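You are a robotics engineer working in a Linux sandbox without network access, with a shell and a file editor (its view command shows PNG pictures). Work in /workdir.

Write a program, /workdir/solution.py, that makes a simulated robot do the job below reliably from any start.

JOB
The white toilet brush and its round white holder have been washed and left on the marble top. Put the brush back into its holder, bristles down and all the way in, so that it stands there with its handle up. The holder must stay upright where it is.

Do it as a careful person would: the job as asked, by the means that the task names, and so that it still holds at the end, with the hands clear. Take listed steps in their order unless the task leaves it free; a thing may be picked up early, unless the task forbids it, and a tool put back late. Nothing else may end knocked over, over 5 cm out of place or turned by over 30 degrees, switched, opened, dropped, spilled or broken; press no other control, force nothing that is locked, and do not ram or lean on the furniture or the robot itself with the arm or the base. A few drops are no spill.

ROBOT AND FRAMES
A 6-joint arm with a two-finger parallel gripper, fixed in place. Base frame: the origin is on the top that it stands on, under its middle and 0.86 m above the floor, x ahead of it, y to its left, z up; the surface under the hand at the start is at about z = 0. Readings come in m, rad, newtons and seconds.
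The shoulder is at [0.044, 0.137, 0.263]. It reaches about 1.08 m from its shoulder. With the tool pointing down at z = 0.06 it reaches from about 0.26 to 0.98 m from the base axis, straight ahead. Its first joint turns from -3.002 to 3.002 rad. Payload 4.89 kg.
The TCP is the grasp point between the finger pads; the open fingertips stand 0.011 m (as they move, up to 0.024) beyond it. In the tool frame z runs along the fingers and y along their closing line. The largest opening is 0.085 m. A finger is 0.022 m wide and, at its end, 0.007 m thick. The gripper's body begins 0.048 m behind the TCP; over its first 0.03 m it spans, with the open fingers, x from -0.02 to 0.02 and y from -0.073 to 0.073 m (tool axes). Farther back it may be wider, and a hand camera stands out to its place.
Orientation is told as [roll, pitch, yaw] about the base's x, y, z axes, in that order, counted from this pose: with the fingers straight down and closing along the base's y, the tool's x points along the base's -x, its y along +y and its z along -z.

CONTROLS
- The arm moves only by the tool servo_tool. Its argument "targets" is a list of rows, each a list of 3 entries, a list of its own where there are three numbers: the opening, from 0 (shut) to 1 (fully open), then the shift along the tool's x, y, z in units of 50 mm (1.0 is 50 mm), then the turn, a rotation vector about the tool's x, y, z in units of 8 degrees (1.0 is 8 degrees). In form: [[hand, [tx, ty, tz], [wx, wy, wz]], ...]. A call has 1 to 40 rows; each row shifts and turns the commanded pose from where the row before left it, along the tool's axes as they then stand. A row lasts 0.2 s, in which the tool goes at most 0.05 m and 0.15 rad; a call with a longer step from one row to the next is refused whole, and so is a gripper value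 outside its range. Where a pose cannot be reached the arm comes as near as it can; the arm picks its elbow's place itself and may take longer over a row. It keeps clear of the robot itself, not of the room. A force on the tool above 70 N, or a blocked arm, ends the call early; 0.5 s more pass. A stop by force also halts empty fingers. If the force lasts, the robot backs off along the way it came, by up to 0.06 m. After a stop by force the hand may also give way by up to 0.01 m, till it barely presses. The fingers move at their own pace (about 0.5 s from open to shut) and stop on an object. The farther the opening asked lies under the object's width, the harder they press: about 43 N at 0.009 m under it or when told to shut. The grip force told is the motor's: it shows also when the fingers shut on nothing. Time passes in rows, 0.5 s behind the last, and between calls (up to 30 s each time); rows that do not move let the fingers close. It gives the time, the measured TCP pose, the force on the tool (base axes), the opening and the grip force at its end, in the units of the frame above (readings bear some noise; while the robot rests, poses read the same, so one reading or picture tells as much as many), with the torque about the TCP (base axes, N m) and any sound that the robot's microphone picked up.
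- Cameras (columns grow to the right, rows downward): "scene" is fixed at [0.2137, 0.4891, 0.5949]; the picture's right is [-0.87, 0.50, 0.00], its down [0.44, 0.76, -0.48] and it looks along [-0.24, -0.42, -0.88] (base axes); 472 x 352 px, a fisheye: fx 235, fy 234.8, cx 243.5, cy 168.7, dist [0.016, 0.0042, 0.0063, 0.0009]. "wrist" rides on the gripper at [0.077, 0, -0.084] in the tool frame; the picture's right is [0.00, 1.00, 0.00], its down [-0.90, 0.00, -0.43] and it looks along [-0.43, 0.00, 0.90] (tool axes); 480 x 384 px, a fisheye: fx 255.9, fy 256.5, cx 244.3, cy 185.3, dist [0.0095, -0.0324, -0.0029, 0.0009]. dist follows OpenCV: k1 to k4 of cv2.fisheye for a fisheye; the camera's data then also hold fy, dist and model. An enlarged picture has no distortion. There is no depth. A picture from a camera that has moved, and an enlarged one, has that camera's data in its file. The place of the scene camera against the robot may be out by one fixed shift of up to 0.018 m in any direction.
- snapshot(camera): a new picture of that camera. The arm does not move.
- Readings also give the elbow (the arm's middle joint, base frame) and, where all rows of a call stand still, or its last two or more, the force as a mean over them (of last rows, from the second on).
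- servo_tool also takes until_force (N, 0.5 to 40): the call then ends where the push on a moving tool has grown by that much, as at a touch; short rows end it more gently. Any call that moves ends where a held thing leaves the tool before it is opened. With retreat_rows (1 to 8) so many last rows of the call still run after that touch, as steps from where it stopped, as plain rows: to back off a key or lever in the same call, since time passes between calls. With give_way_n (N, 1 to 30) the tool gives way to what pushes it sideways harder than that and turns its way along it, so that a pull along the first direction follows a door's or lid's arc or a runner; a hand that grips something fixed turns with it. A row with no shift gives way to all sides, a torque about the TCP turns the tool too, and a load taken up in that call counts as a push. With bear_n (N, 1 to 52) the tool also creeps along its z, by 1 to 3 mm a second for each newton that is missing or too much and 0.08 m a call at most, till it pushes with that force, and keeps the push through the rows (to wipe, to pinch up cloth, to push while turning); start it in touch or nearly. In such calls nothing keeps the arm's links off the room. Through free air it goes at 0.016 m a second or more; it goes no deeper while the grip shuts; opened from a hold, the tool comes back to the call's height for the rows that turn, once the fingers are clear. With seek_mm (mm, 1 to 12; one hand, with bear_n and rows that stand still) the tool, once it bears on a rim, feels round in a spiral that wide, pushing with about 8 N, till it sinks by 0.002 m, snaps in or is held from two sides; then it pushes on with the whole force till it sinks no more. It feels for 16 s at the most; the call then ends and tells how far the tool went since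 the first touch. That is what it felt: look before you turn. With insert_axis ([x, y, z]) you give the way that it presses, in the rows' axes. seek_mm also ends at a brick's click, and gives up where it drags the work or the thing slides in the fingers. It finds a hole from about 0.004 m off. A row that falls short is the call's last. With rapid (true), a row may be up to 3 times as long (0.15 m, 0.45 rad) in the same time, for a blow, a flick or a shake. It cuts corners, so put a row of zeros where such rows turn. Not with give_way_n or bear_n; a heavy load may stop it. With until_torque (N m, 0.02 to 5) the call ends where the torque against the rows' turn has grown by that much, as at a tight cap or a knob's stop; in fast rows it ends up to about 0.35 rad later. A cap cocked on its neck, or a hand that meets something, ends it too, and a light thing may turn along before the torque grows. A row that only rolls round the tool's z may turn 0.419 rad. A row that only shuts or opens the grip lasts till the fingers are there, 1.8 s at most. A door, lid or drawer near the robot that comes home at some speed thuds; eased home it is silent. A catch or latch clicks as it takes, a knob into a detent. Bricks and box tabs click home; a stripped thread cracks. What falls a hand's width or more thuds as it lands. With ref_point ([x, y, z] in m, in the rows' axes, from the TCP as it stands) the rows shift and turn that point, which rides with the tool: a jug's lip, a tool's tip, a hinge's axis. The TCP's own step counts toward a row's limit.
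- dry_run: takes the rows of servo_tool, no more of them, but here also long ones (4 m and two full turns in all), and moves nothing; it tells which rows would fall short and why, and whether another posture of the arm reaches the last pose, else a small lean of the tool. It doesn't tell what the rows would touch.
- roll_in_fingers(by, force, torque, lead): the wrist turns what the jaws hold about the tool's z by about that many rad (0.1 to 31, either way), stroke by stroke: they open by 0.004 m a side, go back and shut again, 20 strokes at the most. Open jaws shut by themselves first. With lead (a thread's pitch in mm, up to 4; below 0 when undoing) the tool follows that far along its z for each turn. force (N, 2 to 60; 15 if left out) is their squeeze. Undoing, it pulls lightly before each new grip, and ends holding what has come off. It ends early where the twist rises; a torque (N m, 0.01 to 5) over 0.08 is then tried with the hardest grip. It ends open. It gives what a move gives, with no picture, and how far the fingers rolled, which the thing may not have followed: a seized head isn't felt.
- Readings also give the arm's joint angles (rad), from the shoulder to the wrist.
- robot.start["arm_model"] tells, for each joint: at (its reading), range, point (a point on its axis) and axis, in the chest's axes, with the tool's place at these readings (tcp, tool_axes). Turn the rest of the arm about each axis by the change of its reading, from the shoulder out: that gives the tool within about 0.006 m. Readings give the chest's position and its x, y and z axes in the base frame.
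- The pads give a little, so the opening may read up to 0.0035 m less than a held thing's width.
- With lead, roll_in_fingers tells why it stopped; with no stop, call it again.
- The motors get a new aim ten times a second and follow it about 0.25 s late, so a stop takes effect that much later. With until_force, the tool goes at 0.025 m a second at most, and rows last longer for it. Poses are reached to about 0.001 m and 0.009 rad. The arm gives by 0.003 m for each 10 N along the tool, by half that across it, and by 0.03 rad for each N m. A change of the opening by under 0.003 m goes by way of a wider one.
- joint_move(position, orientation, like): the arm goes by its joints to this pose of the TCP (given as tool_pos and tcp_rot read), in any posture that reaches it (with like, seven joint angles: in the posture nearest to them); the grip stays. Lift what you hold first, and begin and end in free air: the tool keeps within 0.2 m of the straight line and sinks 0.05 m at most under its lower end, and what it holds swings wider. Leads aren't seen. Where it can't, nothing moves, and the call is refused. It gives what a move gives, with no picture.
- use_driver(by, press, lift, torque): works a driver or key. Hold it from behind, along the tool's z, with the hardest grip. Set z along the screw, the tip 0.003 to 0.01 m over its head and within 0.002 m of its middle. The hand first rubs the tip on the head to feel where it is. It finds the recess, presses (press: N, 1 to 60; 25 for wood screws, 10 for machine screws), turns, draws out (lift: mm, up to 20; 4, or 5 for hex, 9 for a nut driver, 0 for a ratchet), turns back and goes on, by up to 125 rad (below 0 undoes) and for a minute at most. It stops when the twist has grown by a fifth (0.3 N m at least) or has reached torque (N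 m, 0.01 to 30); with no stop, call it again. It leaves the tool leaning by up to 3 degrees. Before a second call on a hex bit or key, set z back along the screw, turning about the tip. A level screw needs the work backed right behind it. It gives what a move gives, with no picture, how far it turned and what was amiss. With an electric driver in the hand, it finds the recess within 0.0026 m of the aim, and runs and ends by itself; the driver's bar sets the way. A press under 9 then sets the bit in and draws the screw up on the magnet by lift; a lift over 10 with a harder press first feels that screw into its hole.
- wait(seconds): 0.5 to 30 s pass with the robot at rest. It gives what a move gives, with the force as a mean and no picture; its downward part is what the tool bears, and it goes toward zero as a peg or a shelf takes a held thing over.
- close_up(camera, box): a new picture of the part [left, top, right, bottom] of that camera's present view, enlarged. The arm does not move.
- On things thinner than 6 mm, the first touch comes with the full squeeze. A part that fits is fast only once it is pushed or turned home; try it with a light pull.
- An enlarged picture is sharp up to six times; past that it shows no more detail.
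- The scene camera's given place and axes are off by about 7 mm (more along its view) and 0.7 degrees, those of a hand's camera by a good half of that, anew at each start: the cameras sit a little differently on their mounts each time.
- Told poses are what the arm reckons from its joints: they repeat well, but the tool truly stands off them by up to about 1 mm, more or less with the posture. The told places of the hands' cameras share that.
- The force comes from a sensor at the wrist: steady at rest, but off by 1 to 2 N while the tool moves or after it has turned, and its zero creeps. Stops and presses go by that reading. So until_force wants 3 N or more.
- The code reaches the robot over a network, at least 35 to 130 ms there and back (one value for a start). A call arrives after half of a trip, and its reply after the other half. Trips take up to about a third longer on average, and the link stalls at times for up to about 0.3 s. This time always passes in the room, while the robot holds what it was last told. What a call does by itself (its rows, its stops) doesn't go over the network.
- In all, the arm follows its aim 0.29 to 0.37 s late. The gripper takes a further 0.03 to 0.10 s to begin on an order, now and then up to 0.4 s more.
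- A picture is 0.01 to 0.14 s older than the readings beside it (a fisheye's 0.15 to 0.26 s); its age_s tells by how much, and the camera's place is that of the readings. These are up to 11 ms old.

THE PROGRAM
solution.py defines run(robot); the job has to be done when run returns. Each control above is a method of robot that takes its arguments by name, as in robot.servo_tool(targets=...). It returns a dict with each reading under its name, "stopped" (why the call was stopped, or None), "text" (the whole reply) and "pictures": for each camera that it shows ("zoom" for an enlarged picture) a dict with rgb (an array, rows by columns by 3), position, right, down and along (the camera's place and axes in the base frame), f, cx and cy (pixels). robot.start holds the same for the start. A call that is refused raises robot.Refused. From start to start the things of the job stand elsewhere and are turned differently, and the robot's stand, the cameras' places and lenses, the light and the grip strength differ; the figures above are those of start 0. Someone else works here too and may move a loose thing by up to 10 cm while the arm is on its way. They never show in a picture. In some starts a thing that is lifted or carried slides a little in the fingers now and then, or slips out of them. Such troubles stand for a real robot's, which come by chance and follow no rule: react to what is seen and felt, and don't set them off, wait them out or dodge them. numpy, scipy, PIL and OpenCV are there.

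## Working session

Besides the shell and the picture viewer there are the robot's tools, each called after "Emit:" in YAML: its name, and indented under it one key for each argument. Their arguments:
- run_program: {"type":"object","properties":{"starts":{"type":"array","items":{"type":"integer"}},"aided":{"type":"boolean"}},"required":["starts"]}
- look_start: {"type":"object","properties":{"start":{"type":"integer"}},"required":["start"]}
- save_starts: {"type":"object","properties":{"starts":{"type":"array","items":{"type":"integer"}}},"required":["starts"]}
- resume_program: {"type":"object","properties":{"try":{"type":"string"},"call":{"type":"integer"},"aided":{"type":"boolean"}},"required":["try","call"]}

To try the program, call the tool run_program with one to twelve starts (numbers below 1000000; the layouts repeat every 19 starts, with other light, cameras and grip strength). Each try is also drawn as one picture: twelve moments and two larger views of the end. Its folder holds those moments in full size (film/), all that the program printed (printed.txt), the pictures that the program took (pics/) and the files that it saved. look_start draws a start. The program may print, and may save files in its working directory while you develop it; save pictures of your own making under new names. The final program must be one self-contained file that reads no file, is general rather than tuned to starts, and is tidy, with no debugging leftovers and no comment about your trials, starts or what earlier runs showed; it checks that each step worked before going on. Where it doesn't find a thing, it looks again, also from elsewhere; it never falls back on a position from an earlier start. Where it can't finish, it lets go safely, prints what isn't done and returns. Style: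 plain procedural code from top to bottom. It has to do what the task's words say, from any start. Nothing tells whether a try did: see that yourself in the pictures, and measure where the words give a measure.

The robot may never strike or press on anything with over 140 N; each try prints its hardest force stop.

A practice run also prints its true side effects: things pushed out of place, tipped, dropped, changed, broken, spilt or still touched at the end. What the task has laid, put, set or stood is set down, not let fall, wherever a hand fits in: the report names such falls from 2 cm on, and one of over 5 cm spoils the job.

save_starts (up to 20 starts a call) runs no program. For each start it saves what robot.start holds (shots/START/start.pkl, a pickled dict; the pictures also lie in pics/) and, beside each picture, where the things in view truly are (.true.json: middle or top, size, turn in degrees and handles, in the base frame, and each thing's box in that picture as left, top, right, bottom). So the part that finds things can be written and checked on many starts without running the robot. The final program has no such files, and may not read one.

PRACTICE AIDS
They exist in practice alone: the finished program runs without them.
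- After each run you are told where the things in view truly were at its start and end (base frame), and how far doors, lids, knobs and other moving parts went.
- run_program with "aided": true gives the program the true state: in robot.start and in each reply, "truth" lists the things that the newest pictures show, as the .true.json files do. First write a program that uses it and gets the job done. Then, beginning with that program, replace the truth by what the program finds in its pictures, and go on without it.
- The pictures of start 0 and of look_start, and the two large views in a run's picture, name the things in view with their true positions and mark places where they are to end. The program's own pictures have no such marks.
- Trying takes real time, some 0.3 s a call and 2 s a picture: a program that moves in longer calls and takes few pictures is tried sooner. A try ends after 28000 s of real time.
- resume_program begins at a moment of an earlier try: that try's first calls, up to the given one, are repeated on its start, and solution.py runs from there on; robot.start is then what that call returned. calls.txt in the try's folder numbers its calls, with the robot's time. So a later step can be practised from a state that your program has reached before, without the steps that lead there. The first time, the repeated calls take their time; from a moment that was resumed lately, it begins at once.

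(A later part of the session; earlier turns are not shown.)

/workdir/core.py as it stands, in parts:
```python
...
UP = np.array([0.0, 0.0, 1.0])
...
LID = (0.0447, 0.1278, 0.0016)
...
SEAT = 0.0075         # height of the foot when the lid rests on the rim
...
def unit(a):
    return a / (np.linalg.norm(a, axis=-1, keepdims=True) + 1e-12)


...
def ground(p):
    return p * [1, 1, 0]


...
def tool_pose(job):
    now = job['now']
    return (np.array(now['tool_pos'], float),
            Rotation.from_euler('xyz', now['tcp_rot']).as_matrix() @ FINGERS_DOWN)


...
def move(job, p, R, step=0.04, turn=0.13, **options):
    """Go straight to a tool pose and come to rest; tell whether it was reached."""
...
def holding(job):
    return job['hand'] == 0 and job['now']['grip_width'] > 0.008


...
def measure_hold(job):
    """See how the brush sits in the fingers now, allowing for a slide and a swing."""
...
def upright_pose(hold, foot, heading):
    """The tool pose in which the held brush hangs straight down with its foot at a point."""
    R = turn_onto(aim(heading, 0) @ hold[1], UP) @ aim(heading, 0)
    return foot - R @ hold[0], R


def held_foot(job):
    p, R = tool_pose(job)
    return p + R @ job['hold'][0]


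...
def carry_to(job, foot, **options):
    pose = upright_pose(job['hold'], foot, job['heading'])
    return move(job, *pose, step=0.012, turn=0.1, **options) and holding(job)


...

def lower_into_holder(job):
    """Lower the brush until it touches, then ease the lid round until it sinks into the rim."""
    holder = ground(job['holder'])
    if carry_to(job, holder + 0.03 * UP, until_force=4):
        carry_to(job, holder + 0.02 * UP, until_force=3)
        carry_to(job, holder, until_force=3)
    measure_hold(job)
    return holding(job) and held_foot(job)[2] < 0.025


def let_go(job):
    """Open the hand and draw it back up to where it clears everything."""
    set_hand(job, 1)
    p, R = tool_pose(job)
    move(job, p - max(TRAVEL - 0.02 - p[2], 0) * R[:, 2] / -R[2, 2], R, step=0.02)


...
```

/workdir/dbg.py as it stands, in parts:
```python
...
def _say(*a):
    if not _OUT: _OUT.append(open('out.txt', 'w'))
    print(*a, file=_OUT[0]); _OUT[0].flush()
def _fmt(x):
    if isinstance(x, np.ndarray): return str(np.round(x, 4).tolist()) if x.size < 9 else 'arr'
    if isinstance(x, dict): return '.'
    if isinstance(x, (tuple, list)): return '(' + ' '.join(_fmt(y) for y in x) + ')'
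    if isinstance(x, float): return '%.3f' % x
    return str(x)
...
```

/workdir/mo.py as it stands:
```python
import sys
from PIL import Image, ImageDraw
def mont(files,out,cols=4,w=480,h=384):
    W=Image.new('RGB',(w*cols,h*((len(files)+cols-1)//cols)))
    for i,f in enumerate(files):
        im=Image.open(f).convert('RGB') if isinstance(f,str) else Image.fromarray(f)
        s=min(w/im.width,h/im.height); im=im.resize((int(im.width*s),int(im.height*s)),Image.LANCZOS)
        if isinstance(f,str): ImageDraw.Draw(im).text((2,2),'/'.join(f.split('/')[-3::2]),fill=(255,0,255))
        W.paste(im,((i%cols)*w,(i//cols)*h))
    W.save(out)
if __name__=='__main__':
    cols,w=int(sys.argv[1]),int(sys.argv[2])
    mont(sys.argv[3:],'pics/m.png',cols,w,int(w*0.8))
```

```bash
cd /workdir; cut -c1-260 runs/015_start6/out.txt
```

```text
7.3 find_top ([-0.13, -0.0, -0.0] [1.0, 0.0, 0.0] [0.0, 1.0, 0.0])
      agr 0.79 pic 2
      fit [0.9070000052452087] pic 3
11.3 spot_holder ([0.0544, 0.3696, -0.007] .) {'brush': ([0.046, 0.771, 0.19], 0), 'brush holder': ([0.055, 0.37, 0.068], 0)}
      agr 0.73 pic 4
      fit [0.8999000191688538] pic 5
15.7 spot_holder ([0.0554, 0.3689, -0.005] .) {'brush': ([0.046, 0.771, 0.19], 0), 'brush holder': ([0.055, 0.37, 0.068], 0)}
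      agr 0.74 pic 6
      fit [0.9710000157356262] pic 7
19.8 spot_holder ([0.0567, 0.3698, -0.0065] .) {'brush': ([0.046, 0.771, 0.19], 0), 'brush holder': ([0.055, 0.37, 0.068], 0)}
      agr 0.73 pic 8
      fit [0.8571000099182129] pic 9
23.5 spot_holder ([0.0553, 0.37, -0.0055] .) {'brush': ([0.046, 0.771, 0.19], 0), 'brush holder': ([0.055, 0.37, 0.068], 0)}
      agr 0.74 pic 10
      fit [0.9312999844551086] pic 11
27.3 spot_holder ([0.0545, 0.3693, -0.007] .) {'brush': ([0.046, 0.771, 0.19], 0), 'brush holder': ([0.055, 0.37, 0.068], 0)}
27.3 calibrate [0.0554, 0.3699, 0.0] {'brush': ([0.046, 0.771, 0.19], 0), 'brush holder': ([0.055, 0.37, 0.068], 0)}
      agr 0.61 pic 12
      fit [0.8702999949455261, 0.6571999788284302] pic 14
30.0 fit_brush ([0.0458, 0.7707, -0.0001] [0.004, 0.0042, 1.0]) {'brush': ([0.046, 0.771, 0.19], 0), 'brush holder': ([0.055, 0.37, 0.068], 0)}
      DRY 11 would fall short: row 9, 10, 11 (row 9: the arm would meet the robot's body; short by 0.006 m and 0.0 rad; no clear posture reaches the last pose from here; it 
      DRY 14 would fall short: row 12, 13, 14 (row 12: the arm would meet the robot's body; short by 0.007 m and 0.0 rad; no clear posture reaches the last pose from here; i
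      DRY 11 would fall short: row 10, 11 (row 10: the arm would meet the robot's body; short by 0.095 m and 0.0 rad; no clear posture reaches the last pose from here; it do
      DRY 15 would fall short: row 14, 15 (row 14: the arm would meet the robot's body; short by 0.092 m and 0.0 rad; no clear posture reaches the last pose from here; it do
      DRY 11 would fall short: row 10, 11 (row 10: the arm would meet the robot's body; short by 0.077 m and 0.0 rad; another posture of the arm reaches the last pose)
      DRY 14 would fall short: row 13, 14 (row 13: the arm would meet the robot's body; short by 0.077 m and 0.0 rad; another posture of the arm reaches the last pose)
30.0 plan (-0.511 0.150 -0.517)
      agr 0.73 pic 15
      fit [0.8837000131607056, 0.5958999991416931] pic 16
33.5 fit_brush ([0.0454, 0.7711, -0.0007] [0.0065, -0.0014, 1.0]) {'brush': ([0.046, 0.771, 0.19], 0), 'brush holder': ([0.055, 0.37, 0.068], 0)}
      fit [0.8461999893188477, 0.5250999927520752] pic 18
40.2 fit_brush ([0.0462, 0.7709, -0.0006] [0.0006, 0.0028, 1.0]) {'brush': ([0.046, 0.771, 0.19], 0), 'brush holder': ([0.055, 0.37, 0.068], 0)}
42.2 grasp True foot [0.0462, 0.7709, -0.0006] hold ([0.0515, -0.0004, 0.338] [-0.1437, 0.0027, -0.9896]) 0.0236 {'brush': ([0.046, 0.771, 0.19], 0), 'brush holder': ([0.055, 0.37, 0.068], 0)}
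      agr 0.74 pic 19
      fit [0.8282999992370605, 0.5192000269889832] pic 20
44.2 fit_brush ([0.0455, 0.771, 0.0391] [0.0039, 0.0019, 1.0]) {'brush': ([0.046, 0.771, 0.23], 0), 'brush holder': ([0.055, 0.37, 0.068], 0)}
44.2 measure_hold True foot [0.0455, 0.771, 0.0391] hold ([0.052, -0.0001, 0.3383] [-0.1469, 0.0016, -0.9891]) 0.0236 {'brush': ([0.046, 0.771, 0.23], 0), 'brush holder': ([0.055, 0.37, 0.068], 0)}
48.3 carry_to True foot [0.0507, 0.6198, 0.0392] hold ([0.052, -0.0001, 0.3383] [-0.1469, 0.0016, -0.9891]) 0.0236 {'brush': ([0.046, 0.771, 0.23], 0), 'brush holder': ([0.055, 0.37, 0.068], 0)}
      agr 0.72 pic 21
      fit [0.7687000036239624, 0.5374000072479248] pic 22
48.3 fit_brush ([0.0511, 0.6201, 0.0394] [-0.0038, -0.0025, 1.0]) {'brush': ([0.05, 0.619, 0.23], 0), 'brush holder': ([0.055, 0.37, 0.068], 0)}
48.3 measure_hold True foot [0.0511, 0.6201, 0.0394] hold ([0.0518, 0.0004, 0.3381] [-0.1474, 0.0009, -0.9891]) 0.0236 {'brush': ([0.05, 0.619, 0.23], 0), 'brush holder': ([0.055, 0.37, 0.068], 0)}
      agr 0.71 pic 23
      fit [0.8816999793052673] pic 24
48.3 spot_holder ([0.0559, 0.3695, -0.0] .) {'brush': ([0.05, 0.619, 0.23], 0), 'brush holder': ([0.055, 0.37, 0.068], 0)}
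52.5 carry_to True foot [0.053, 0.4856, 0.0398] hold ([0.0518, 0.0004, 0.3381] [-0.1474, 0.0009, -0.9891]) 0.0236 {'brush': ([0.05, 0.619, 0.23], 0), 'brush holder': ([0.055, 0.37, 0.068], 0)}
      agr 0.75 pic 25
      fit [0.7835999727249146, 0.5447999835014343] pic 26
52.5 fit_brush ([0.0531, 0.4847, 0.0402] [0.0009, -0.0002, 1.0]) {'brush': ([0.053, 0.484, 0.231], 0), 'brush holder': ([0.055, 0.37, 0.068], 0)}
52.5 measure_hold True foot [0.0531, 0.4847, 0.0402] hold ([0.0512, -0.0004, 0.3377] [-0.1434, 0.0023, -0.9897]) 0.0236 {'brush': ([0.053, 0.484, 0.231], 0), 'brush holder': ([0.055, 0.37, 0.068], 0)}
      agr 0.81 pic 27
      fit [0.9304999709129333] pic 28
52.5 spot_holder ([0.0553, 0.3701, -0.0001] .) {'brush': ([0.053, 0.484, 0.231], 0), 'brush holder': ([0.055, 0.37, 0.068], 0)}
56.5 carry_to True foot [0.0526, 0.484, 0.1705] hold ([0.0512, -0.0004, 0.3377] [-0.1434, 0.0023, -0.9897]) 0.0236 {'brush': ([0.053, 0.484, 0.231], 0), 'brush holder': ([0.055, 0.37, 0.068], 0)}
      agr 0.75 pic 29
      fit [0.7387999892234802, 0.5224000215530396] pic 30
56.5 fit_brush ([0.0529, 0.4845, 0.1704] [0.0006, 0.0016, 1.0]) {'brush': ([0.053, 0.484, 0.361], 0), 'brush holder': ([0.055, 0.37, 0.068], 0)}
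56.5 measure_hold True foot [0.0529, 0.4845, 0.1704] hold ([0.0512, 0.0002, 0.3379] [-0.1423, 0.0017, -0.9898]) 0.0236 {'brush': ([0.053, 0.484, 0.361], 0), 'brush holder': ([0.055, 0.37, 0.068], 0)}
60.0 carry_to True foot [0.0556, 0.37, 0.1696] hold ([0.0512, 0.0002, 0.3379] [-0.1423, 0.0017, -0.9898]) 0.0236 {'brush': ([0.053, 0.484, 0.361], 0), 'brush holder': ([0.055, 0.37, 0.068], 0)}
66.8 carry_to True foot [0.0554, 0.3698, 0.0301] hold ([0.0512, 0.0002, 0.3379] [-0.1423, 0.0017, -0.9898]) 0.0236 {'brush': ([0.053, 0.484, 0.361], 0), 'brush holder': ([0.055, 0.37, 0.068], 0)}
68.3 carry_to True foot [0.0555, 0.3699, 0.0206] hold ([0.0512, 0.0002, 0.3379] [-0.1423, 0.0017, -0.9898]) 0.0236 {'brush': ([0.053, 0.484, 0.361], 0), 'brush holder': ([0.055, 0.37, 0.068], 0)}
      STOP 69.6 stopped in row 2: the force on the tool changed by as much as was asked; the commanded pos [-0.1, 1.1, 0.5] 0.0236
70.7 carry_to False foot [0.0559, 0.3709, 0.0139] hold ([0.0512, 0.0002, 0.3379] [-0.1423, 0.0017, -0.9898]) 0.0236 {'brush': ([0.053, 0.484, 0.361], 0), 'brush holder': ([0.055, 0.37, 0.068], 0)}
      agr 0.71 pic 31
      fit [0.7806000113487244, 0.48069998621940613] pic 32
70.7 fit_brush ([0.0549, 0.3695, 0.0134] [0.0051, -0.0005, 1.0]) {'brush': ([0.055, 0.369, 0.204], 0), 'brush holder': ([0.055, 0.37, 0.068], 0)}
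70.7 measure_hold True foot [0.0549, 0.3695, 0.0134] hold ([0.0514, -0.0015, 0.3383] [-0.1472, 0.0061, -0.9891]) 0.0236 {'brush': ([0.055, 0.369, 0.204], 0), 'brush holder': ([0.055, 0.37, 0.068], 0)}
70.7 lower_into_holder True foot [0.0549, 0.3695, 0.0134] hold ([0.0514, -0.0015, 0.3383] [-0.1472, 0.0061, -0.9891]) 0.0236 {'brush': ([0.055, 0.369, 0.204], 0), 'brush holder': ([0.055, 0.37, 0.068], 0)}
74.7 let_go None
76.5 step_back None
      agr 0.76 pic 33
      fit [0.9021999835968018, 0.4154999852180481] pic 34
76.5 fit_brush ([0.053, 0.36, 0.0099] [0.0216, 0.0732, 0.9971]) {'brush': ([0.057, 0.374, 0.202], 4), 'brush holder': ([0.055, 0.37, 0.068], 0)}
76.5 plan (-0.010 0.050 -0.017)
      agr 0.71 pic 35
      fit [0.8112999796867371, 0.5353000164031982] pic 36
78.7 fit_brush ([0.0524, 0.3614, 0.0114] [0.0259, 0.07, 0.9972]) {'brush': ([0.057, 0.374, 0.202], 4), 'brush holder': ([0.055, 0.37, 0.068], 0)}
      fit [0.8177000284194946, 0.4821999967098236] pic 38
85.5 fit_brush ([0.052, 0.361, 0.012] [0.0256, 0.071, 0.9972]) {'brush': ([0.057, 0.374, 0.202], 4), 'brush holder': ([0.055, 0.37, 0.068], 0)}
87.5 grasp True foot [0.052, 0.361, 0.012] hold ([0.0171, 0.001, 0.3414] [-0.0492, -0.0018, -0.9988]) 0.0239 {'brush': ([0.057, 0.374, 0.202], 4), 'brush holder': ([0.055, 0.37, 0.068], 0)}
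88.7 carry_to False foot [0.0543, 0.3642, 0.0202] hold ([0.0171, 0.001, 0.3414] [-0.0492, -0.0018, -0.9988]) 0.0239 {'brush': ([0.057, 0.374, 0.202], 4), 'brush holder': ([0.055, 0.37, 0.068], 0)}
      agr 0.77 pic 39
      fit [0.8422999978065491, 0.4794999957084656] pic 40
88.7 fit_brush ([0.0539, 0.3638, 0.0198] [0.0155, 0.039, 0.9991]) {'brush': ([0.056, 0.371, 0.21], 2), 'brush holder': ([0.055, 0.37, 0.068], 0)}
88.7 measure_hold True foot [0.0539, 0.3638, 0.0198] hold ([0.0174, 0.0007, 0.3417] [-0.0522, -0.0028, -0.9986]) 0.0239 {'brush': ([0.056, 0.371, 0.21], 2), 'brush holder': ([0.055, 0.37, 0.068], 0)}
88.7 lower_into_holder True foot [0.0539, 0.3638, 0.0198] hold ([0.0174, 0.0007, 0.3417] [-0.0522, -0.0028, -0.9986]) 0.0239 {'brush': ([0.056, 0.371, 0.21], 2), 'brush holder': ([0.055, 0.37, 0.068], 0)}
91.5 let_go None
93.5 step_back None
      agr 0.74 pic 41
      fit [0.8421000242233276, 0.45100000500679016] pic 42
93.5 fit_brush ([0.0569, 0.3685, 0.0062] [0.0007, 0.0028, 1.0]) {'brush': ([0.056, 0.37, 0.198], 0), 'brush holder': ([0.055, 0.37, 0.068], 0)}
```

```bash
cd /workdir && python - <<'E'
s=open('core.py').read()
a=s.index("def lower_into_holder"); b=s.index("def let_go")
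s=s[:a]+'''def load_at_lid(job):
    """The force on the tool, and its torque about the middle of the held brush's lid."""
    foot, axis = job['hold']
    force = np.array(job['now']['ft_force'])
    return np.r_[force, job['now']['moment'] - np.cross(tool_pose(job)[1] @ (foot + LID[1] * axis), force)]


def lower_into_holder(job):
    """Lower the brush till it touches; where the lid catches on the rim, shift away from that side."""
    place = ground(job['holder'])
    for _ in range(10):
        carry_to(job, place + 0.018 * UP, until_force=4)
        if not holding(job) or held_foot(job)[2] > 0.06:
            return False
        free = load_at_lid(job)
        move(job, *upright_pose(job['hold'], place, job['heading']), step=0.002, until_force=3)
        felt = load_at_lid(job) - free
        _say('TOUCH', _fmt(held_foot(job) - ground(job['holder'])), _fmt(felt), _fmt(np.cross(UP, felt[3:]) / max(felt[2], 0.1)))
        if held_foot(job)[2] < SEAT + 0.002:
            break
        place = place - 0.0008 * unit(np.cross(UP, felt[3:]))
    measure_hold(job)
    return holding(job) and held_foot(job)[2] < 0.025


'''+s[b:]
open('core.py','w').write(s)
s=open('dbg.py').read()
s=s.replace("np.round(x, 4).tolist()","np.round(x.astype(float), 4).tolist()")
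open('dbg.py','w').write(s)
E
cat core.py dbg.py > solution.py
```

```text
(no output)
```

Emit:
run_program:
  starts: [1,4,6,7,8,12,15,16,17]
  aided: true

```text
start 1: the program ran to its end; ended at 107 s after 94 calls; force stops 0; side effects: none; picture: runs/016_start1/film.png
truly, at the start (base frame, m): toilet brush middle [0.053, 0.59, 0.19], turned -176.0 degrees; toilet brush top [0.022, 0.433, 0.006], turned 167.0 degrees; bathroom spray trigger middle [0.488, 0.444, 0.225], turned to -0.0 degrees (shut 0.0, open 20.0); glass spray trigger middle [0.479, 0.59, 0.225], turned to -0.0 degrees (shut 0.0, open 20.0); toilet brush holder middle [0.022, 0.433, 0.068], turned 167.0 degrees; toothbrush middle [0.395, 0.49, 0.008], turned -87.0 degrees; sponge middle [0.22, 0.28, 0.016]; glass spray middle [0.5, 0.56, 0.135], turned -55.0 degrees; bathroom spray middle [0.5, 0.41, 0.135], turned -70.0 degrees; bud vase middle [0.38, 0.3, 0.075], turned -90.0 degrees; squeegee middle [0.27, 0.7, 0.012], turned -90.0 degrees
truly, at the end (base frame, m): toilet brush middle [0.022, 0.433, 0.198], turned -166.0 degrees; toilet brush top [0.022, 0.433, 0.006], turned 167.0 degrees; toilet brush holder middle [0.022, 0.433, 0.068], turned 167.0 degrees
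truly, parts that move: bathroom spray trigger turns from 0 (shut) to 20 (open) degrees: -0 at the start, -0 to -0 on the way, -0 at the end; glass spray trigger turns from 0 (shut) to 20 (open) degrees: -0 at the start, -0 to -0 on the way, -0 at the end
Done: the brush stands in its holder.

start 4: the program ran to its end; ended at 80 s after 73 calls; force stops 0; side effects: none; picture: runs/016_start4/film.png
truly, at the start (base frame, m): toilet brush middle [0.021, 0.696, 0.19], turned 159.0 degrees; toilet brush top [0.144, 0.518, 0.006], turned -44.0 degrees; toilet brush holder middle [0.144, 0.518, 0.068], turned -44.0 degrees; bathroom spray trigger middle [0.488, 0.544, 0.225], turned to -0.0 degrees (shut 0.0, open 20.0); glass spray trigger middle [0.479, 0.69, 0.225], turned to -0.0 degrees (shut 0.0, open 20.0); toothbrush middle [0.395, 0.59, 0.008], turned -87.0 degrees; sponge middle [0.22, 0.38, 0.016]; glass spray middle [0.5, 0.66, 0.135], turned -55.0 degrees; squeegee middle [0.27, 0.8, 0.012], turned -90.0 degrees; bathroom spray middle [0.5, 0.51, 0.135], turned -70.0 degrees; bud vase middle [0.38, 0.4, 0.075], turned -90.0 degrees; measuring jug middle [0.48, 0.83, 0.073], turned -30.0 degrees; plastic cup middle [0.24, 0.25, 0.05], turned -90.0 degrees; lid middle [0.51, 0.29, 0.202], turned -90.0 degrees
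truly, at the end (base frame, m): toilet brush middle [0.144, 0.518, 0.198], turned 144.0 degrees; toilet brush holder middle [0.144, 0.518, 0.068], turned -44.0 degrees
truly, parts that move: bathroom spray trigger turns from 0 (shut) to 20 (open) degrees: -0 at the start, -0 to -0 on the way, -0 at the end; glass spray trigger turns from 0 (shut) to 20 (open) degrees: -0 at the start, -0 to -0 on the way, -0 at the end
Done: the brush stands in its holder.

start 6: the program ran to its end; ended at 154 s after 138 calls; force stops 0; side effects: none; picture: runs/016_start6/film.png
truly, at the start (base frame, m): toilet brush middle [0.046, 0.771, 0.19], turned -108.0 degrees; toilet brush holder middle [0.055, 0.37, 0.068], turned 74.0 degrees
truly, at the end (base frame, m): toilet brush middle [0.055, 0.37, 0.198], turned -108.0 degrees; toilet brush holder middle [0.055, 0.37, 0.068], turned 74.0 degrees
Done: the brush stands in its holder.

start 7: the program ran to its end; ended at 104 s after 94 calls; force stops 0; side effects: none; picture: runs/016_start7/film.png
truly, at the start (base frame, m): toilet brush middle [0.523, 0.453, 0.19], turned 153.0 degrees; toilet brush top [0.361, 0.388, 0.006], turned -25.0 degrees; toilet brush holder middle [0.361, 0.388, 0.068], turned -25.0 degrees; squeegee middle [0.721, 0.339, 0.012], turned -135.0 degrees; sponge middle [0.389, 0.078, 0.016]
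truly, at the end (base frame, m): toilet brush middle [0.361, 0.388, 0.198], turned 163.0 degrees; toilet brush holder middle [0.361, 0.388, 0.068], turned -25.0 degrees
Done: the brush stands in its holder.

start 8: the program ran to its end; ended at 108 s after 96 calls; force stops 0; side effects: none; picture: runs/016_start8/film.png
truly, at the start (base frame, m): toilet brush middle [0.07, 0.689, 0.19], turned 154.0 degrees; toilet brush top [0.134, 0.497, 0.006], turned 83.0 degrees; soap dispenser pump middle [0.4, 0.13, 0.158], slid to -0.0 (shut 0.0, open 0.013); lid middle [0.51, 0.24, 0.202], turned -90.0 degrees; plastic cup middle [0.24, 0.2, 0.05], turned -90.0 degrees; bathroom spray trigger middle [0.488, 0.494, 0.225], turned to -0.0 degrees (shut 0.0, open 20.0); soap dispenser middle [0.4, 0.12, 0.069], turned -90.0 degrees; mouthwash bottle middle [0.51, 0.24, 0.107], turned -90.0 degrees; bud vase middle [0.38, 0.35, 0.075], turned -90.0 degrees; sponge middle [0.22, 0.33, 0.016]; bathroom spray middle [0.5, 0.46, 0.135], turned -70.0 degrees; toilet brush holder middle [0.134, 0.497, 0.068], turned 83.0 degrees; tooth glass middle [0.525, 0.07, 0.046], turned -90.0 degrees
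truly, at the end (base frame, m): toilet brush middle [0.134, 0.497, 0.198], turned 143.0 degrees; toilet brush holder middle [0.134, 0.497, 0.068], turned 83.0 degrees
truly, parts that move: soap dispenser pump slides from 0 (shut) to 13 (open) mm: -0 at the start, -0 to -0 on the way, -0 at the end; bathroom spray trigger turns from 0 (shut) to 20 (open) degrees: -0 at the start, -0 to -0 on the way, -0 at the end; glass spray trigger turns from 0 (shut) to 20 (open) degrees: -0 at the start, -0 to -0 on the way, -0 at the end
Done: the brush stands in its holder.

start 12: the program ran to its end; ended at 108 s after 104 calls; force stops 0; side effects: none; picture: runs/016_start12/film.png
truly, at the start (base frame, m): toilet brush middle [0.05, 0.839, 0.19], turned -160.0 degrees; toilet brush top [0.135, 0.458, 0.006], turned 15.0 degrees; toilet brush holder middle [0.135, 0.458, 0.068], turned 15.0 degrees; body butter jar middle [0.47, 0.42, 0.625], turned -90.0 degrees; sponge middle [0.22, 0.33, 0.016]
truly, at the end (base frame, m): toilet brush middle [0.135, 0.458, 0.198], turned 102.0 degrees; toilet brush top [0.135, 0.458, 0.006], turned 15.0 degrees; toilet brush holder middle [0.135, 0.458, 0.068], turned 15.0 degrees
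truly, parts that move: glass spray trigger turns from 0 (shut) to 20 (open) degrees: -0 at the start, -0 to -0 on the way, -0 at the end; bathroom spray trigger turns from 0 (shut) to 20 (open) degrees: -0 at the start, -0 to -0 on the way, -0 at the end
Done: the brush stands in its holder.

start 15: the program ran to its end; ended at 193 s after 162 calls; force stops 0; side effects: none; picture: runs/016_start15/film.png
truly, at the start (base frame, m): toilet brush middle [0.036, 0.799, 0.19], turned -147.0 degrees; bathroom spray trigger middle [0.487, 0.494, 0.225], turned to -0.0 degrees (shut 0.0, open 20.0); sponge middle [0.22, 0.33, 0.016]; bud vase middle [0.38, 0.35, 0.075], turned -90.0 degrees; bathroom spray middle [0.5, 0.46, 0.135], turned -70.0 degrees; toilet brush holder middle [-0.006, 0.461, 0.068], turned 46.0 degrees; plastic cup middle [0.24, 0.2, 0.05], turned -90.0 degrees; body butter jar middle [0.47, 0.42, 0.625], turned -90.0 degrees; toothbrush middle [0.395, 0.54, 0.008], turned -87.0 degrees; glass spray middle [0.5, 0.61, 0.135], turned -55.0 degrees; soap dispenser pump middle [0.4, 0.13, 0.158], slid to -0.0 (shut 0.0, open 0.013); lid middle [0.47, 0.42, 0.648], turned -90.0 degrees; mouthwash bottle middle [0.51, 0.24, 0.107], turned -90.0 degrees; body lotion pump bottle middle [0.49, 0.55, 0.689], turned -90.0 degrees; squeegee middle [0.27, 0.75, 0.012], turned -90.0 degrees
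truly, at the end (base frame, m): toilet brush middle [-0.006, 0.461, 0.198], turned -144.0 degrees; toilet brush holder middle [-0.006, 0.461, 0.068], turned 46.0 degrees
truly, parts that move: bathroom spray trigger turns from 0 (shut) to 20 (open) degrees: -0 at the start, -0 to -0 on the way, -0 at the end; soap dispenser pump slides from 0 (shut) to 13 (open) mm: -0 at the start, -0 to -0 on the way, -0 at the end
Done: the brush stands in its holder.

start 16: the program ran to its end; ended at 117 s after 109 calls; force stops 0; side effects: none; picture: runs/016_start16/film.png
truly, at the start (base frame, m): toilet brush middle [0.022, 0.628, 0.19], turned -21.0 degrees; toilet brush holder middle [-0.009, 0.347, 0.068], turned -12.0 degrees
truly, at the end (base frame, m): toilet brush middle [-0.009, 0.347, 0.198], turned -17.0 degrees; toilet brush holder middle [-0.009, 0.347, 0.068], turned -13.0 degrees
Done: the brush stands in its holder.

start 17: the program ran to its end; ended at 102 s after 95 calls; force stops 0; side effects: none; picture: runs/016_start17/film.png
truly, at the start (base frame, m): toilet brush middle [0.491, 0.416, 0.19], turned 120.0 degrees; bathroom spray trigger middle [0.659, -0.03, 0.225], turned to -0.0 degrees (shut 0.0, open 20.0); lid middle [0.495, -0.226, 0.202], turned -135.0 degrees; bathroom spray middle [0.643, -0.064, 0.135], turned -115.0 degrees; glass spray trigger middle [0.756, 0.079, 0.225], turned to -0.0 degrees (shut 0.0, open 20.0); bud vase middle [0.481, -0.056, 0.075], turned -135.0 degrees; body butter jar middle [0.594, -0.071, 0.625], turned -135.0 degrees; soap dispenser pump middle [0.339, -0.226, 0.158], slid to -0.0 (shut 0.0, open 0.013); lid middle [0.594, -0.071, 0.648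], turned -135.0 degrees; sponge middle [0.354, 0.042, 0.016]; mouthwash bottle middle [0.495, -0.226, 0.107], turned -135.0 degrees; plastic cup middle [0.276, -0.064, 0.05], turned -135.0 degrees; glass spray middle [0.75, 0.043, 0.135], turned -100.0 degrees; toothbrush middle [0.626, 0.067, 0.008], turned -132.0 degrees; toilet brush holder middle [0.292, 0.182, 0.068], turned -26.0 degrees; body lotion pump bottle middle [0.7, 0.007, 0.689], turned -135.0 degrees
truly, at the end (base frame, m): toilet brush middle [0.292, 0.181, 0.198], turned 118.0 degrees; toilet brush holder middle [0.292, 0.18, 0.068], turned -27.0 degrees
truly, parts that move: bathroom spray trigger turns from 0 (shut) to 20 (open) degrees: -0 at the start, -0 to -0 on the way, -0 at the end; glass spray trigger turns from 0 (shut) to 20 (open) degrees: -0 at the start, -0 to -0 on the way, -0 at the end; soap dispenser pump slides from 0 (shut) to 13 (open) mm: -0 at the start, -0 to -0 on the way, -0 at the end
Done: the brush stands in its holder.
```

```bash
cd /workdir; grep -E "TOUCH|left the" runs/016_*/out.txt | cut -c10-200
```

```text
start1/out.txt:TOUCH [0.0008, -0.0023, 0.0131] [-0.3, 0.3, 1.2, -0.1141, -0.1653, 0.0103] [0.1377, -0.0951, 0.0]
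start1/out.txt:TOUCH [-0.0014, 0.0023, 0.0129] [-0.4, 0.1, 2.7, -0.0731, -0.1588, 0.0] [0.0588, -0.0271, 0.0]
start1/out.txt:TOUCH [-0.0009, -0.0007, 0.0132] [-0.3, -0.7, 2.0, 0.208, -0.1642, 0.0112] [0.0821, 0.104, -0.0]
start1/out.txt:TOUCH [-0.0024, 0.0014, 0.0131] [1.0, 0.4, 1.9, -0.1478, 0.3307, 0.0297] [-0.1741, -0.0778, 0.0]
start1/out.txt:TOUCH [-0.0011, 0.0012, 0.0128] [0.3, 0.2, 1.8, -0.1233, 0.1363, 0.0098] [-0.0757, -0.0685, 0.0]
start1/out.txt:TOUCH [-0.0009, 0.001, 0.013] [0.2, 0.4, 1.8, -0.1667, 0.0368, 0.029] [-0.0205, -0.0926, 0.0]
start1/out.txt:TOUCH [-0.0007, 0.0027, 0.0115] [0.3, -0.4, 2.2, 0.1089, 0.0962, 0.0099] [-0.0437, 0.0495, 0.0]
start1/out.txt:TOUCH [0.0003, -0.0009, 0.0116] [-0.5, -0.3, 2.1, 0.1026, -0.1572, 0.0218] [0.0749, 0.0489, -0.0]
start1/out.txt:TOUCH [-0.0009, 0.0029, 0.0113] [0.3, -0.7, 1.9, 0.2338, 0.0453, 0.04] [-0.0238, 0.1231, 0.0]
start1/out.txt:TOUCH [0.0013, -0.0013, 0.0115] [0.7, -0.4, 2.1, 0.1119, 0.2175, 0.0294] [-0.1036, 0.0533, 0.0]
start12/out.txt:TOUCH [-0.0002, -0.0018, 0.0126] [-0.6, -0.6, 1.1, -0.0802, -0.2318, -0.0208] [0.2108, -0.0729, 0.0]
start12/out.txt:TOUCH [-0.002, 0.0006, 0.0128] [0.2, 0.8, 2.7, -0.3182, 0.0888, 0.0118] [-0.0329, -0.1178, 0.0]
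start12/out.txt:TOUCH [0.0002, 0.0012, 0.0071] [0.8, -0.2, 2.9, 0.0295, 0.1121, 0.0309] [-0.0387, 0.0102, 0.0]
start15/out.txt:TOUCH [-0.0011, 0.0007, 0.0122] [0.5, 0.8, 1.0, -0.2558, 0.1888, -0.0186] [-0.1888, -0.2558, 0.0]
start15/out.txt:TOUCH [0.0015, -0.0001, 0.0114] [-0.4, -0.2, 2.4, 0.0887, -0.0795, -0.0008] [0.0331, 0.037, -0.0]
start15/out.txt:TOUCH [-0.0002, -0.0002, 0.0122] [0.1, -0.2, 2.0, 0.0799, 0.0503, 0.02] [-0.0252, 0.0399, 0.0]
start15/out.txt:TOUCH [0.0005, -0.0007, 0.0119] [1.5, 0.9, 1.9, -0.3491, 0.5353, 0.013] [-0.2817, -0.1837, 0.0]
start15/out.txt:TOUCH [0.0008, -0.0014, 0.0121] [0.4, -0.4, 2.3, 0.134, 0.1252, 0.0502] [-0.0544, 0.0582, 0.0]
start15/out.txt:TOUCH [0.0034, 0.0001, 0.0121] [0.5, 0.7, 1.8, -0.2568, 0.2103, 0.0406] [-0.1169, -0.1427, 0.0]
start15/out.txt:TOUCH [0.0017, -0.0013, 0.0119] [0.3, -0.4, 0.6, 0.1164, 0.0849, 0.0199] [-0.1414, 0.1941, 0.0]
start15/out.txt:TOUCH [0.0024, 0.0011, 0.012] [-0.2, 0.7, 2.1, -0.2677, -0.0573, 0.0099] [0.0273, -0.1275, 0.0]
start15/out.txt:TOUCH [0.0029, -0.0017, 0.0117] [-0.2, 1.1, 1.0, -0.4503, -0.084, 0.0104] [0.084, -0.4503, 0.0]
start15/out.txt:TOUCH [0.0011, 0.0023, 0.0115] [0.3, -0.7, 1.3, 0.1991, 0.1151, 0.0105] [-0.0885, 0.1532, 0.0]
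start15/out.txt:TOUCH [-0.0001, -0.0004, 0.0117] [0.4, 1.7, 1.6, -0.5995, 0.1488, -0.0116] [-0.093, -0.3747, 0.0]
start15/out.txt:TOUCH [-0.0005, 0.0007, 0.0116] [0.8, -0.8, 1.7, 0.2941, 0.2837, 0.04] [-0.1669, 0.173, 0.0]
start15/out.txt:TOUCH [0.0003, 0.0, 0.0116] [0.3, 0.4, 2.5, -0.119, 0.0982, 0.02] [-0.0393, -0.0476, 0.0]
start15/out.txt:TOUCH [0.0011, 0.0009, 0.0117] [0.7, 0.3, 2.8, -0.1339, 0.2623, 0.0096] [-0.0937, -0.0478, 0.0]
start15/out.txt:TOUCH [0.0013, 0.0011, 0.0102] [-1.0, -1.4, 1.0, 0.4734, -0.3365, 0.0303] [0.3365, 0.4734, -0.0]
start15/out.txt:TOUCH [0.0036, 0.0021, 0.0158] [-0.9, -0.6, 1.8, 0.2183, -0.2921, 0.0301] [0.1623, 0.1213, -0.0]
start15/out.txt:TOUCH [0.0009, -0.0007, 0.0158] [-0.4, 0.3, 1.6, -0.1046, -0.1163, 0.02] [0.0727, -0.0654, 0.0]
start15/out.txt:TOUCH [0.0002, -0.0001, 0.0159] [-0.5, -0.2, 1.6, 0.0941, -0.178, -0.0097] [0.1112, 0.0588, -0.0]
start15/out.txt:TOUCH [-0.0012, -0.0001, 0.016] [-0.7, 0.2, 0.3, -0.0432, -0.2516, 0.0003] [0.8387, -0.144, 0.0]
start15/out.txt:TOUCH [0.0003, 0.0012, 0.016] [-0.3, 0.5, 1.3, -0.1798, -0.113, 0.0088] [0.0869, -0.1383, 0.0]
start16/out.txt:TOUCH [-0.0007, 0.0014, 0.0219] [0.1, 0.6, 0.2, -0.1377, 0.0609, -0.0184] [-0.3044, -0.6887, 0.0]
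start16/out.txt:TOUCH [-0.0005, 0.0016, 0.0219] [-0.5, -0.2, -0.5, 0.0441, -0.1851, -0.0021] [1.8515, 0.4411, -0.0]
start16/out.txt:TOUCH [-0.0006, 0.0012, 0.0219] [0.1, 0.3, 0.2, -0.0943, 0.0908, -0.0091] [-0.4542, -0.4713, 0.0]
start16/out.txt:TOUCH [-0.001, 0.001, 0.0218] [-0.5, -0.2, -0.3, 0.1134, -0.2058, -0.012] [2.0578, 1.1336, -0.0]
start16/out.txt:TOUCH [-0.0006, 0.0013, 0.0219] [-0.4, -0.3, 0.1, 0.1134, -0.1151, -0.0117] [1.1511, 1.134, -0.0]
start16/out.txt:TOUCH [-0.0011, 0.0018, 0.0219] [0.2, 0.0, 0.1, -0.0003, 0.1223, -0.0093] [-1.2226, -0.0033, 0.0]
start16/out.txt:TOUCH [-0.0014, 0.0017, 0.0218] [-0.2, -0.4, 0.1, 0.1446, -0.0529, -0.0015] [0.5287, 1.4462, -0.0]
start16/out.txt:TOUCH [-0.0008, 0.0016, 0.0218] [0.0, 0.1, -0.3, -0.0502, 0.0006, 0.0102] [-0.006, -0.5024, 0.0]
start16/out.txt:TOUCH [-0.0012, 0.0014, 0.0219] [-0.4, 0.4, 0.2, -0.1356, -0.0653, 0.0295] [0.3266, -0.6779, 0.0]
start16/out.txt:TOUCH [-0.0018, 0.0009, 0.0219] [-0.5, -0.1, -0.3, 0.0821, -0.1355, -0.0117] [1.3549, 0.8208, -0.0]
start17/out.txt:TOUCH [0.0011, 0.0002, 0.0191] [1.4, 0.3, -1.0, -0.1527, 0.5356, 0.0009] [-5.3562, -1.5273, 0.0]
start17/out.txt:TOUCH [0.0009, -0.0017, 0.0188] [0.1, 0.0, -2.7, 0.0104, 0.0855, 0.0098] [-0.8555, 0.1038, 0.0]
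start17/out.txt:TOUCH [0.0013, -0.0008, 0.0186] [0.4, -0.4, -0.3, 0.235, 0.0647, 0.011] [-0.6469, 2.35, 0.0]
start17/out.txt:TOUCH [0.0013, 0.0006, 0.0186] [0.1, 0.1, -0.7, 0.1696, -0.13, -0.0101] [1.2999, 1.6956, -0.0]
start17/out.txt:TOUCH [0.0016, -0.0003, 0.0188] [0.1, -0.7, 1.3, 0.0676, -0.0062, 0.021] [0.0048, 0.052, -0.0]
start17/out.txt:TOUCH [0.0016, -0.0013, 0.0188] [-0.3, -0.7, 2.6, 0.1253, -0.1775, 0.0109] [0.0683, 0.0482, -0.0]
start17/out.txt:TOUCH [0.0027, -0.004, 0.0185] [-0.4, -0.2, -0.4, -0.0573, -0.2162, 0.01] [2.1625, -0.5735, 0.0]
start17/out.txt:TOUCH [-0.0021, -0.0013, 0.0189] [0.4, 0.0, -0.5, 0.1207, 0.0645, 0.0205] [-0.6454, 1.2066, 0.0]
start17/out.txt:TOUCH [-0.0002, -0.0036, 0.0189] [0.7, -0.9, -2.1, 0.1418, 0.2271, 0.031] [-2.2705, 1.4183, 0.0]
start17/out.txt:TOUCH [0.0017, -0.0043, 0.0187] [0.3, -0.6, -2.7, 0.0595, -0.0607, 0.0311] [0.6073, 0.595, -0.0]
start4/out.txt:TOUCH [-0.001, -0.0017, 0.0139] [0.0, 0.3, 1.3, -0.1432, -0.0034, -0.0292] [0.0026, -0.1101, 0.0]
start4/out.txt:TOUCH [0.0013, 0.0015, 0.0136] [-0.2, -0.7, 2.2, 0.2713, -0.0455, 0.0293] [0.0207, 0.1233, -0.0]
start4/out.txt:TOUCH [-0.0009, 0.0002, 0.008] [-0.4, -0.7, 1.8, 0.2915, -0.1187, 0.0492] [0.0659, 0.162, -0.0]
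start6/out.txt:TOUCH [0.0002, 0.0016, 0.0133] [0.3, 1.3, 0.8, -0.5302, 0.0927, -0.0169] [-0.1159, -0.6628, 0.0]
start6/out.txt:TOUCH [0.0012, -0.002, 0.0137] [0.0, 0.3, 1.8, -0.0941, 0.0075, 0.0105] [-0.0042, -0.0523, 0.0]
start6/out.txt:TOUCH [0.0002, 0.002, 0.0132] [0.2, 0.4, 2.7, -0.1796, 0.0977, 0.0211] [-0.0362, -0.0665, 0.0]
start6/out.txt:TOUCH [0.0007, 0.0031, 0.0136] [0.1, -0.5, 2.9, 0.1818, 0.0861, 0.0393] [-0.0297, 0.0627, 0.0]
start6/out.txt:TOUCH [0.0005, 0.0024, 0.0137] [-0.3, -0.2, 2.7, 0.0882, -0.0194, -0.0109] [0.0072, 0.0327, -0.0]
start6/out.txt:TOUCH [0.0012, -0.0012, 0.0137] [-0.7, 0.0, 3.5, 0.0302, -0.1753, 0.0303] [0.0501, 0.0086, -0.0]
start6/out.txt:TOUCH [-0.0001, 0.0012, 0.0133] [-1.3, -1.7, 3.6, 0.509, -0.346, 0.0646] [0.0961, 0.1414, -0.0]
start6/out.txt:TOUCH [-0.001, 0.0006, 0.0078] [-0.4, -0.9, 2.0, 0.2999, -0.0898, 0.0476] [0.0449, 0.15, -0.0]
start7/out.txt:TOUCH [0.0009, -0.0019, 0.0149] [0.0, -0.3, 1.4, 0.1077, 0.0014, 0.0303] [-0.001, 0.0769, 0.0]
start7/out.txt:TOUCH [0.0001, 0.0002, 0.0151] [0.0, 0.4, 2.0, -0.1123, -0.0398, 0.0698] [0.0199, -0.0562, 0.0]
start7/out.txt:TOUCH [-0.001, 0.0001, 0.0148] [0.5, 0.0, 2.1, 0.0329, 0.1263, 0.0392] [-0.0601, 0.0157, 0.0]
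start7/out.txt:TOUCH [0.0007, -0.0023, 0.0149] [0.1, 0.6, 1.8, -0.2224, 0.0928, 0.0192] [-0.0516, -0.1235, 0.0]
start7/out.txt:TOUCH [-0.0, 0.0009, 0.0097] [0.5, 0.0, 2.3, -0.086, 0.215, -0.0007] [-0.0935, -0.0374, 0.0]
start7/out.txt:TOUCH [0.0032, 0.0033, 0.015] [0.1, 0.2, 2.0, -0.0809, 0.0236, 0.0295] [-0.0118, -0.0405, 0.0]
start7/out.txt:TOUCH [0.0025, 0.0002, 0.0151] [-0.6, 0.7, 1.4, -0.2443, -0.2065, 0.0513] [0.1475, -0.1745, 0.0]
start7/out.txt:TOUCH [0.0, 0.0026, 0.0152] [-0.1, -0.2, 2.0, 0.0059, -0.1018, 0.0101] [0.0509, 0.0029, -0.0]
start7/out.txt:TOUCH [0.0017, 0.0008, 0.0152] [0.1, 0.4, 1.5, -0.1426, -0.0091, 0.0097] [0.0061, -0.0951, 0.0]
start7/out.txt:TOUCH [-0.0007, 0.0034, 0.0154] [-0.4, 0.0, 2.5, 0.0041, -0.2258, 0.0507] [0.0903, 0.0017, -0.0]
start8/out.txt:TOUCH [-0.0008, -0.0008, 0.0146] [-0.3, 0.3, 1.2, -0.1156, -0.113, -0.0108] [0.0941, -0.0964, 0.0]
start8/out.txt:TOUCH [0.0011, 0.0012, 0.0148] [-0.2, -0.6, 0.9, 0.1671, -0.0729, 0.0111] [0.081, 0.1857, -0.0]
start8/out.txt:TOUCH [-0.002, 0.0001, 0.0144] [-0.1, -0.4, 2.1, 0.1109, -0.0401, 0.0201] [0.0191, 0.0528, -0.0]
start8/out.txt:TOUCH [0.0001, -0.0008, 0.0148] [1.3, 0.9, 2.4, -0.3254, 0.4519, 0.0098] [-0.1883, -0.1356, 0.0]
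start8/out.txt:TOUCH [0.0008, -0.0011, 0.0146] [0.0, -0.7, 2.8, 0.2748, 0.0058, 0.0215] [-0.0021, 0.0981, 0.0]
start8/out.txt:TOUCH [-0.0019, -0.0009, 0.0143] [0.0, -0.6, 2.2, 0.1838, 0.0104, 0.02] [-0.0047, 0.0836, 0.0]
start8/out.txt:TOUCH [-0.0002, -0.0032, 0.0144] [0.2, 1.3, 2.6, -0.4399, 0.0775, -0.002] [-0.0298, -0.1692, 0.0]
start8/out.txt:TOUCH [0.0004, -0.002, 0.0144] [0.6, 0.0, 3.3, -0.053, 0.2629, 0.0205] [-0.0797, -0.0161, 0.0]
start8/out.txt:TOUCH [-0.0012, 0.0003, 0.0144] [0.3, 1.4, 2.2, -0.4738, 0.1246, -0.0196] [-0.0566, -0.2154, 0.0]
start8/out.txt:TOUCH [0.0019, -0.0018, 0.0147] [0.3, 0.4, 1.4, -0.1955, 0.1465, -0.0007] [-0.1046, -0.1396, 0.0]
```

```bash
cd /workdir && cat > lg.py <<'E'
import sys,re,glob
pat=sys.argv[1]
for d in sys.argv[2:]:
    print('==',d)
    for l in open(d+'/out.txt'):
        if re.search(pat,l):
            l=l.rstrip().replace("'brush holder'","H").replace("'brush'","B").replace(', ',',').replace('0.','.')
            print(l[:210])
E
python lg.py "measure_hold|grasp|set_down|let_go" runs/016_start{15,16,7,12}
```

```text
== runs/016_start15
4.7 grasp True foot [.0353,.7985,-.0016] hold ([.0175,-.0002,.3424] [-.049,.0006,-.9988]) .024 {B: ([.036,.799,.19],0),H: ([-.006,.461,.068],0)}
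42.6 measure_hold True foot [.0354,.7983,.0142] hold ([.0195,-.0004,.3664] [-.0505,.0051,-.9987]) .0237 {B: ([.036,.8,.206],0),H: ([-.006,.461,.068],0)}
45.9 set_down None foot [.036,.798,-.0016] hold ([.0195,-.0004,.3664] [-.0505,.0051,-.9987]) .0237 {B: ([.036,.8,.206],0),H: ([-.006,.461,.068],0)}
49.4 let_go None
63.0 grasp True foot [.0368,.7979,-.0017] hold ([.0171,.0009,.3423] [-.047,.0007,-.9989]) .0237 {B: ([.037,.799,.19],0),H: ([-.006,.461,.068],0)}
64.9 measure_hold True foot [.0335,.7967,.0401] hold ([.0204,.0004,.3399] [-.0692,.0051,-.9976]) .0237 {B: ([.037,.798,.23],0),H: ([-.006,.461,.068],0)}
68.2 measure_hold True foot [.0235,.7104,.0378] hold ([.0176,.0011,.3426] [-.0507,.001,-.9987]) .0237 {B: ([.021,.709,.23],1),H: ([-.006,.461,.068],0)}
72.6 measure_hold True foot [.0067,.5761,.0403] hold ([.0181,.0009,.3422] [-.0509,.0019,-.9987]) .0237 {B: ([.006,.575,.232],1),H: ([-.006,.461,.068],0)}
76.8 measure_hold True foot [.0059,.574,.167] hold ([.019,-.0009,.3453] [-.0538,.0073,-.9985]) .0237 {B: ([.006,.575,.359],0),H: ([-.006,.461,.068],0)}
128.7 measure_hold True foot [-.0051,.4635,.0118] hold ([.0183,-.0004,.3451] [-.0515,.0058,-.9987]) .0237 {B: ([-.006,.462,.204],1),H: ([-.006,.461,.068],0)}
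132.9 let_go None
146.2 grasp True foot [-.0031,.4698,.0098] hold ([.0144,-.0001,.3442] [-.0431,.0003,-.9991]) .0237 {B: ([-.007,.457,.202],4),H: ([-.006,.461,.068],0)}
186.8 measure_hold True foot [-.0077,.4613,.0126] hold ([.0159,-.0006,.3475] [-.0476,.0072,-.9988]) .0237 {B: ([-.008,.461,.204],0),H: ([-.006,.461,.068],0)}
19.8 let_go None
== runs/016_start16
46.4 grasp True foot [.0228,.6283,-.0011] hold ([.017,.0015,.3421] [-.0479,-.0016,-.9989]) .024 {B: ([.022,.628,.19],0),H: ([-.009,.347,.068],0)}
48.3 measure_hold True foot [.0229,.6278,.0381] hold ([.017,.0014,.3429] [-.0471,.0046,-.9989]) .024 {B: ([.022,.629,.23],0),H: ([-.009,.347,.068],0)}
5.6 measure_hold True foot [.0189,.5949,.0398] hold ([.0166,.0007,.3424] [-.0446,.0059,-.999]) .024 {B: ([.018,.593,.232],0),H: ([-.009,.347,.068],0)}
54.9 measure_hold True foot [.0031,.4621,.0403] hold ([.018,.001,.342] [-.0548,.0057,-.9985]) .024 {B: ([.004,.461,.231],0),H: ([-.009,.347,.068],0)}
58.9 measure_hold True foot [.0038,.4619,.1726] hold ([.0179,.0009,.3396] [-.0508,.0061,-.9987]) .024 {B: ([.002,.46,.361],1),H: ([-.009,.347,.068],0)}
111.3 measure_hold True foot [-.01,.3483,.0117] hold ([.0181,-.0002,.3498] [-.0509,.009,-.9987]) .0235 {B: ([-.01,.347,.204],0),H: ([-.009,.347,.068],0)}
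115.2 let_go None
== runs/016_start7
41.1 grasp True foot [.5214,.4537,.0008] hold ([.0184,.0003,.3401] [-.0538,-.0003,-.9986]) .0239 {B: ([.523,.453,.19],0),H: ([.361,.388,.068],0)}
43.0 measure_hold True foot [.5199,.4536,.0402] hold ([.0194,-.0011,.3404] [-.0623,.0008,-.9981]) .0239 {B: ([.522,.453,.23],0),H: ([.361,.388,.068],0)}
44.8 measure_hold True foot [.522,.4554,.04] hold ([.0199,-.001,.3404] [-.063,-.0005,-.998]) .0239 {B: ([.522,.455,.23],1),H: ([.361,.388,.068],0)}
47.7 measure_hold True foot [.4657,.4278,.0402] hold ([.0187,-.0011,.3402] [-.0586,-.0001,-.9983]) .0239 {B: ([.467,.431,.23],1),H: ([.361,.388,.068],0)}
51.6 measure_hold True foot [.4654,.4298,.1707] hold ([.0193,-.0008,.3401] [-.0609,-.0015,-.9981]) .0239 {B: ([.467,.429,.36],0),H: ([.361,.388,.068],0)}
98.4 measure_hold True foot [.3589,.3913,.0155] hold ([.0199,-.0007,.3399] [-.0614,-.0013,-.9981]) .0237 {B: ([.361,.391,.204],0),H: ([.361,.388,.068],0)}
102.4 let_go None
== runs/016_start12
39.3 grasp True foot [.0471,.8378,-.002] hold ([.0512,.0021,.3403] [-.152,-.0061,-.9884]) .024 {B: ([.05,.839,.19],0),H: ([.135,.458,.068],0)}
41.3 measure_hold True foot [.0446,.8366,.0052] hold ([.0569,.0045,.372] [-.1487,-.0063,-.9889]) .0237 {B: ([.048,.838,.198],0),H: ([.135,.458,.068],0)}
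44.0 set_down None foot [.0445,.8365,-.0025] hold ([.0569,.0045,.372] [-.1487,-.0063,-.9889]) .0237 {B: ([.048,.838,.198],0),H: ([.135,.458,.068],0)}
47.5 let_go None
64.9 grasp True foot [.0445,.835,-.0011] hold ([.0531,-.0003,.3398] [-.159,-.0026,-.9873]) .024 {B: ([.047,.837,.19],0),H: ([.135,.458,.068],0)}
66.8 measure_hold True foot [.0444,.8356,.0381] hold ([.0526,-.0,.3405] [-.1567,.0068,-.9876]) .024 {B: ([.046,.836,.23],0),H: ([.135,.458,.068],0)}
72.0 measure_hold True foot [.0711,.6992,.0394] hold ([.0554,-.0037,.34] [-.1603,.0126,-.987]) .024 {B: ([.074,.699,.232],0),H: ([.135,.458,.068],0)}
76.2 measure_hold True foot [.1038,.5685,.0408] hold ([.0546,-.003,.34] [-.1578,.0108,-.9874]) .024 {B: ([.105,.569,.233],1),H: ([.135,.458,.068],0)}
8.2 measure_hold True foot [.1039,.5688,.1703] hold ([.0543,-.0024,.3395] [-.1538,.0095,-.9881]) .024 {B: ([.104,.569,.362],0),H: ([.135,.458,.068],0)}
102.2 measure_hold True foot [.1329,.4581,.0065] hold ([.0541,-.0024,.3402] [-.1597,.0096,-.9871]) .0237 {B: ([.134,.458,.199],0),H: ([.135,.458,.068],0)}
106.2 let_go None
```

```bash
cd /workdir && sed -i "s/.replace('0.','.')/.replace('[0.','[.').replace(',0.',',.').replace('-0.','-.')/" lg.py && cat > pv.py <<'E'
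import sys,pickle
from mo import mont
cols,w=int(sys.argv[1]),int(sys.argv[2]); ims=[]
for a in sys.argv[3:]:
    d,ks=a.split(':'); L=pickle.load(open('runs/'+d+'/log.pkl','rb'))
    ims+=[L[int(k)]['pic']['rgb'] for k in ks.split(',')]
mont(ims,'pics/m.png',cols,w,w)
E
grep -B2 measure_hold runs/016_start15/out.txt | grep "  fit" | head -8;  grep -B2 measure_hold runs/016_start16/out.txt | grep "  fit" | head -8; python pv.py 4 480 016_start15:19,20,30,31 016_start16:29,30,31,32
```

```text
      fit [0.8276, 0.5672] pic 20
      fit [0.694, 0.4851] pic 29
      fit [0.9328, 0.5261] pic 31
      fit [0.9328, 0.5439] pic 35
      fit [0.8414, 0.5088] pic 39
      fit [0.8428, 0.5265] pic 41
      fit [0.7709, 0.5146] pic 49
      fit [0.82, 0.5522] pic 23
      fit [0.7983, 0.5505] pic 25
      fit [0.8122, 0.5373] pic 29
      fit [0.7672, 0.4546] pic 33
      fit [0.7457, 0.5086] pic 35
```

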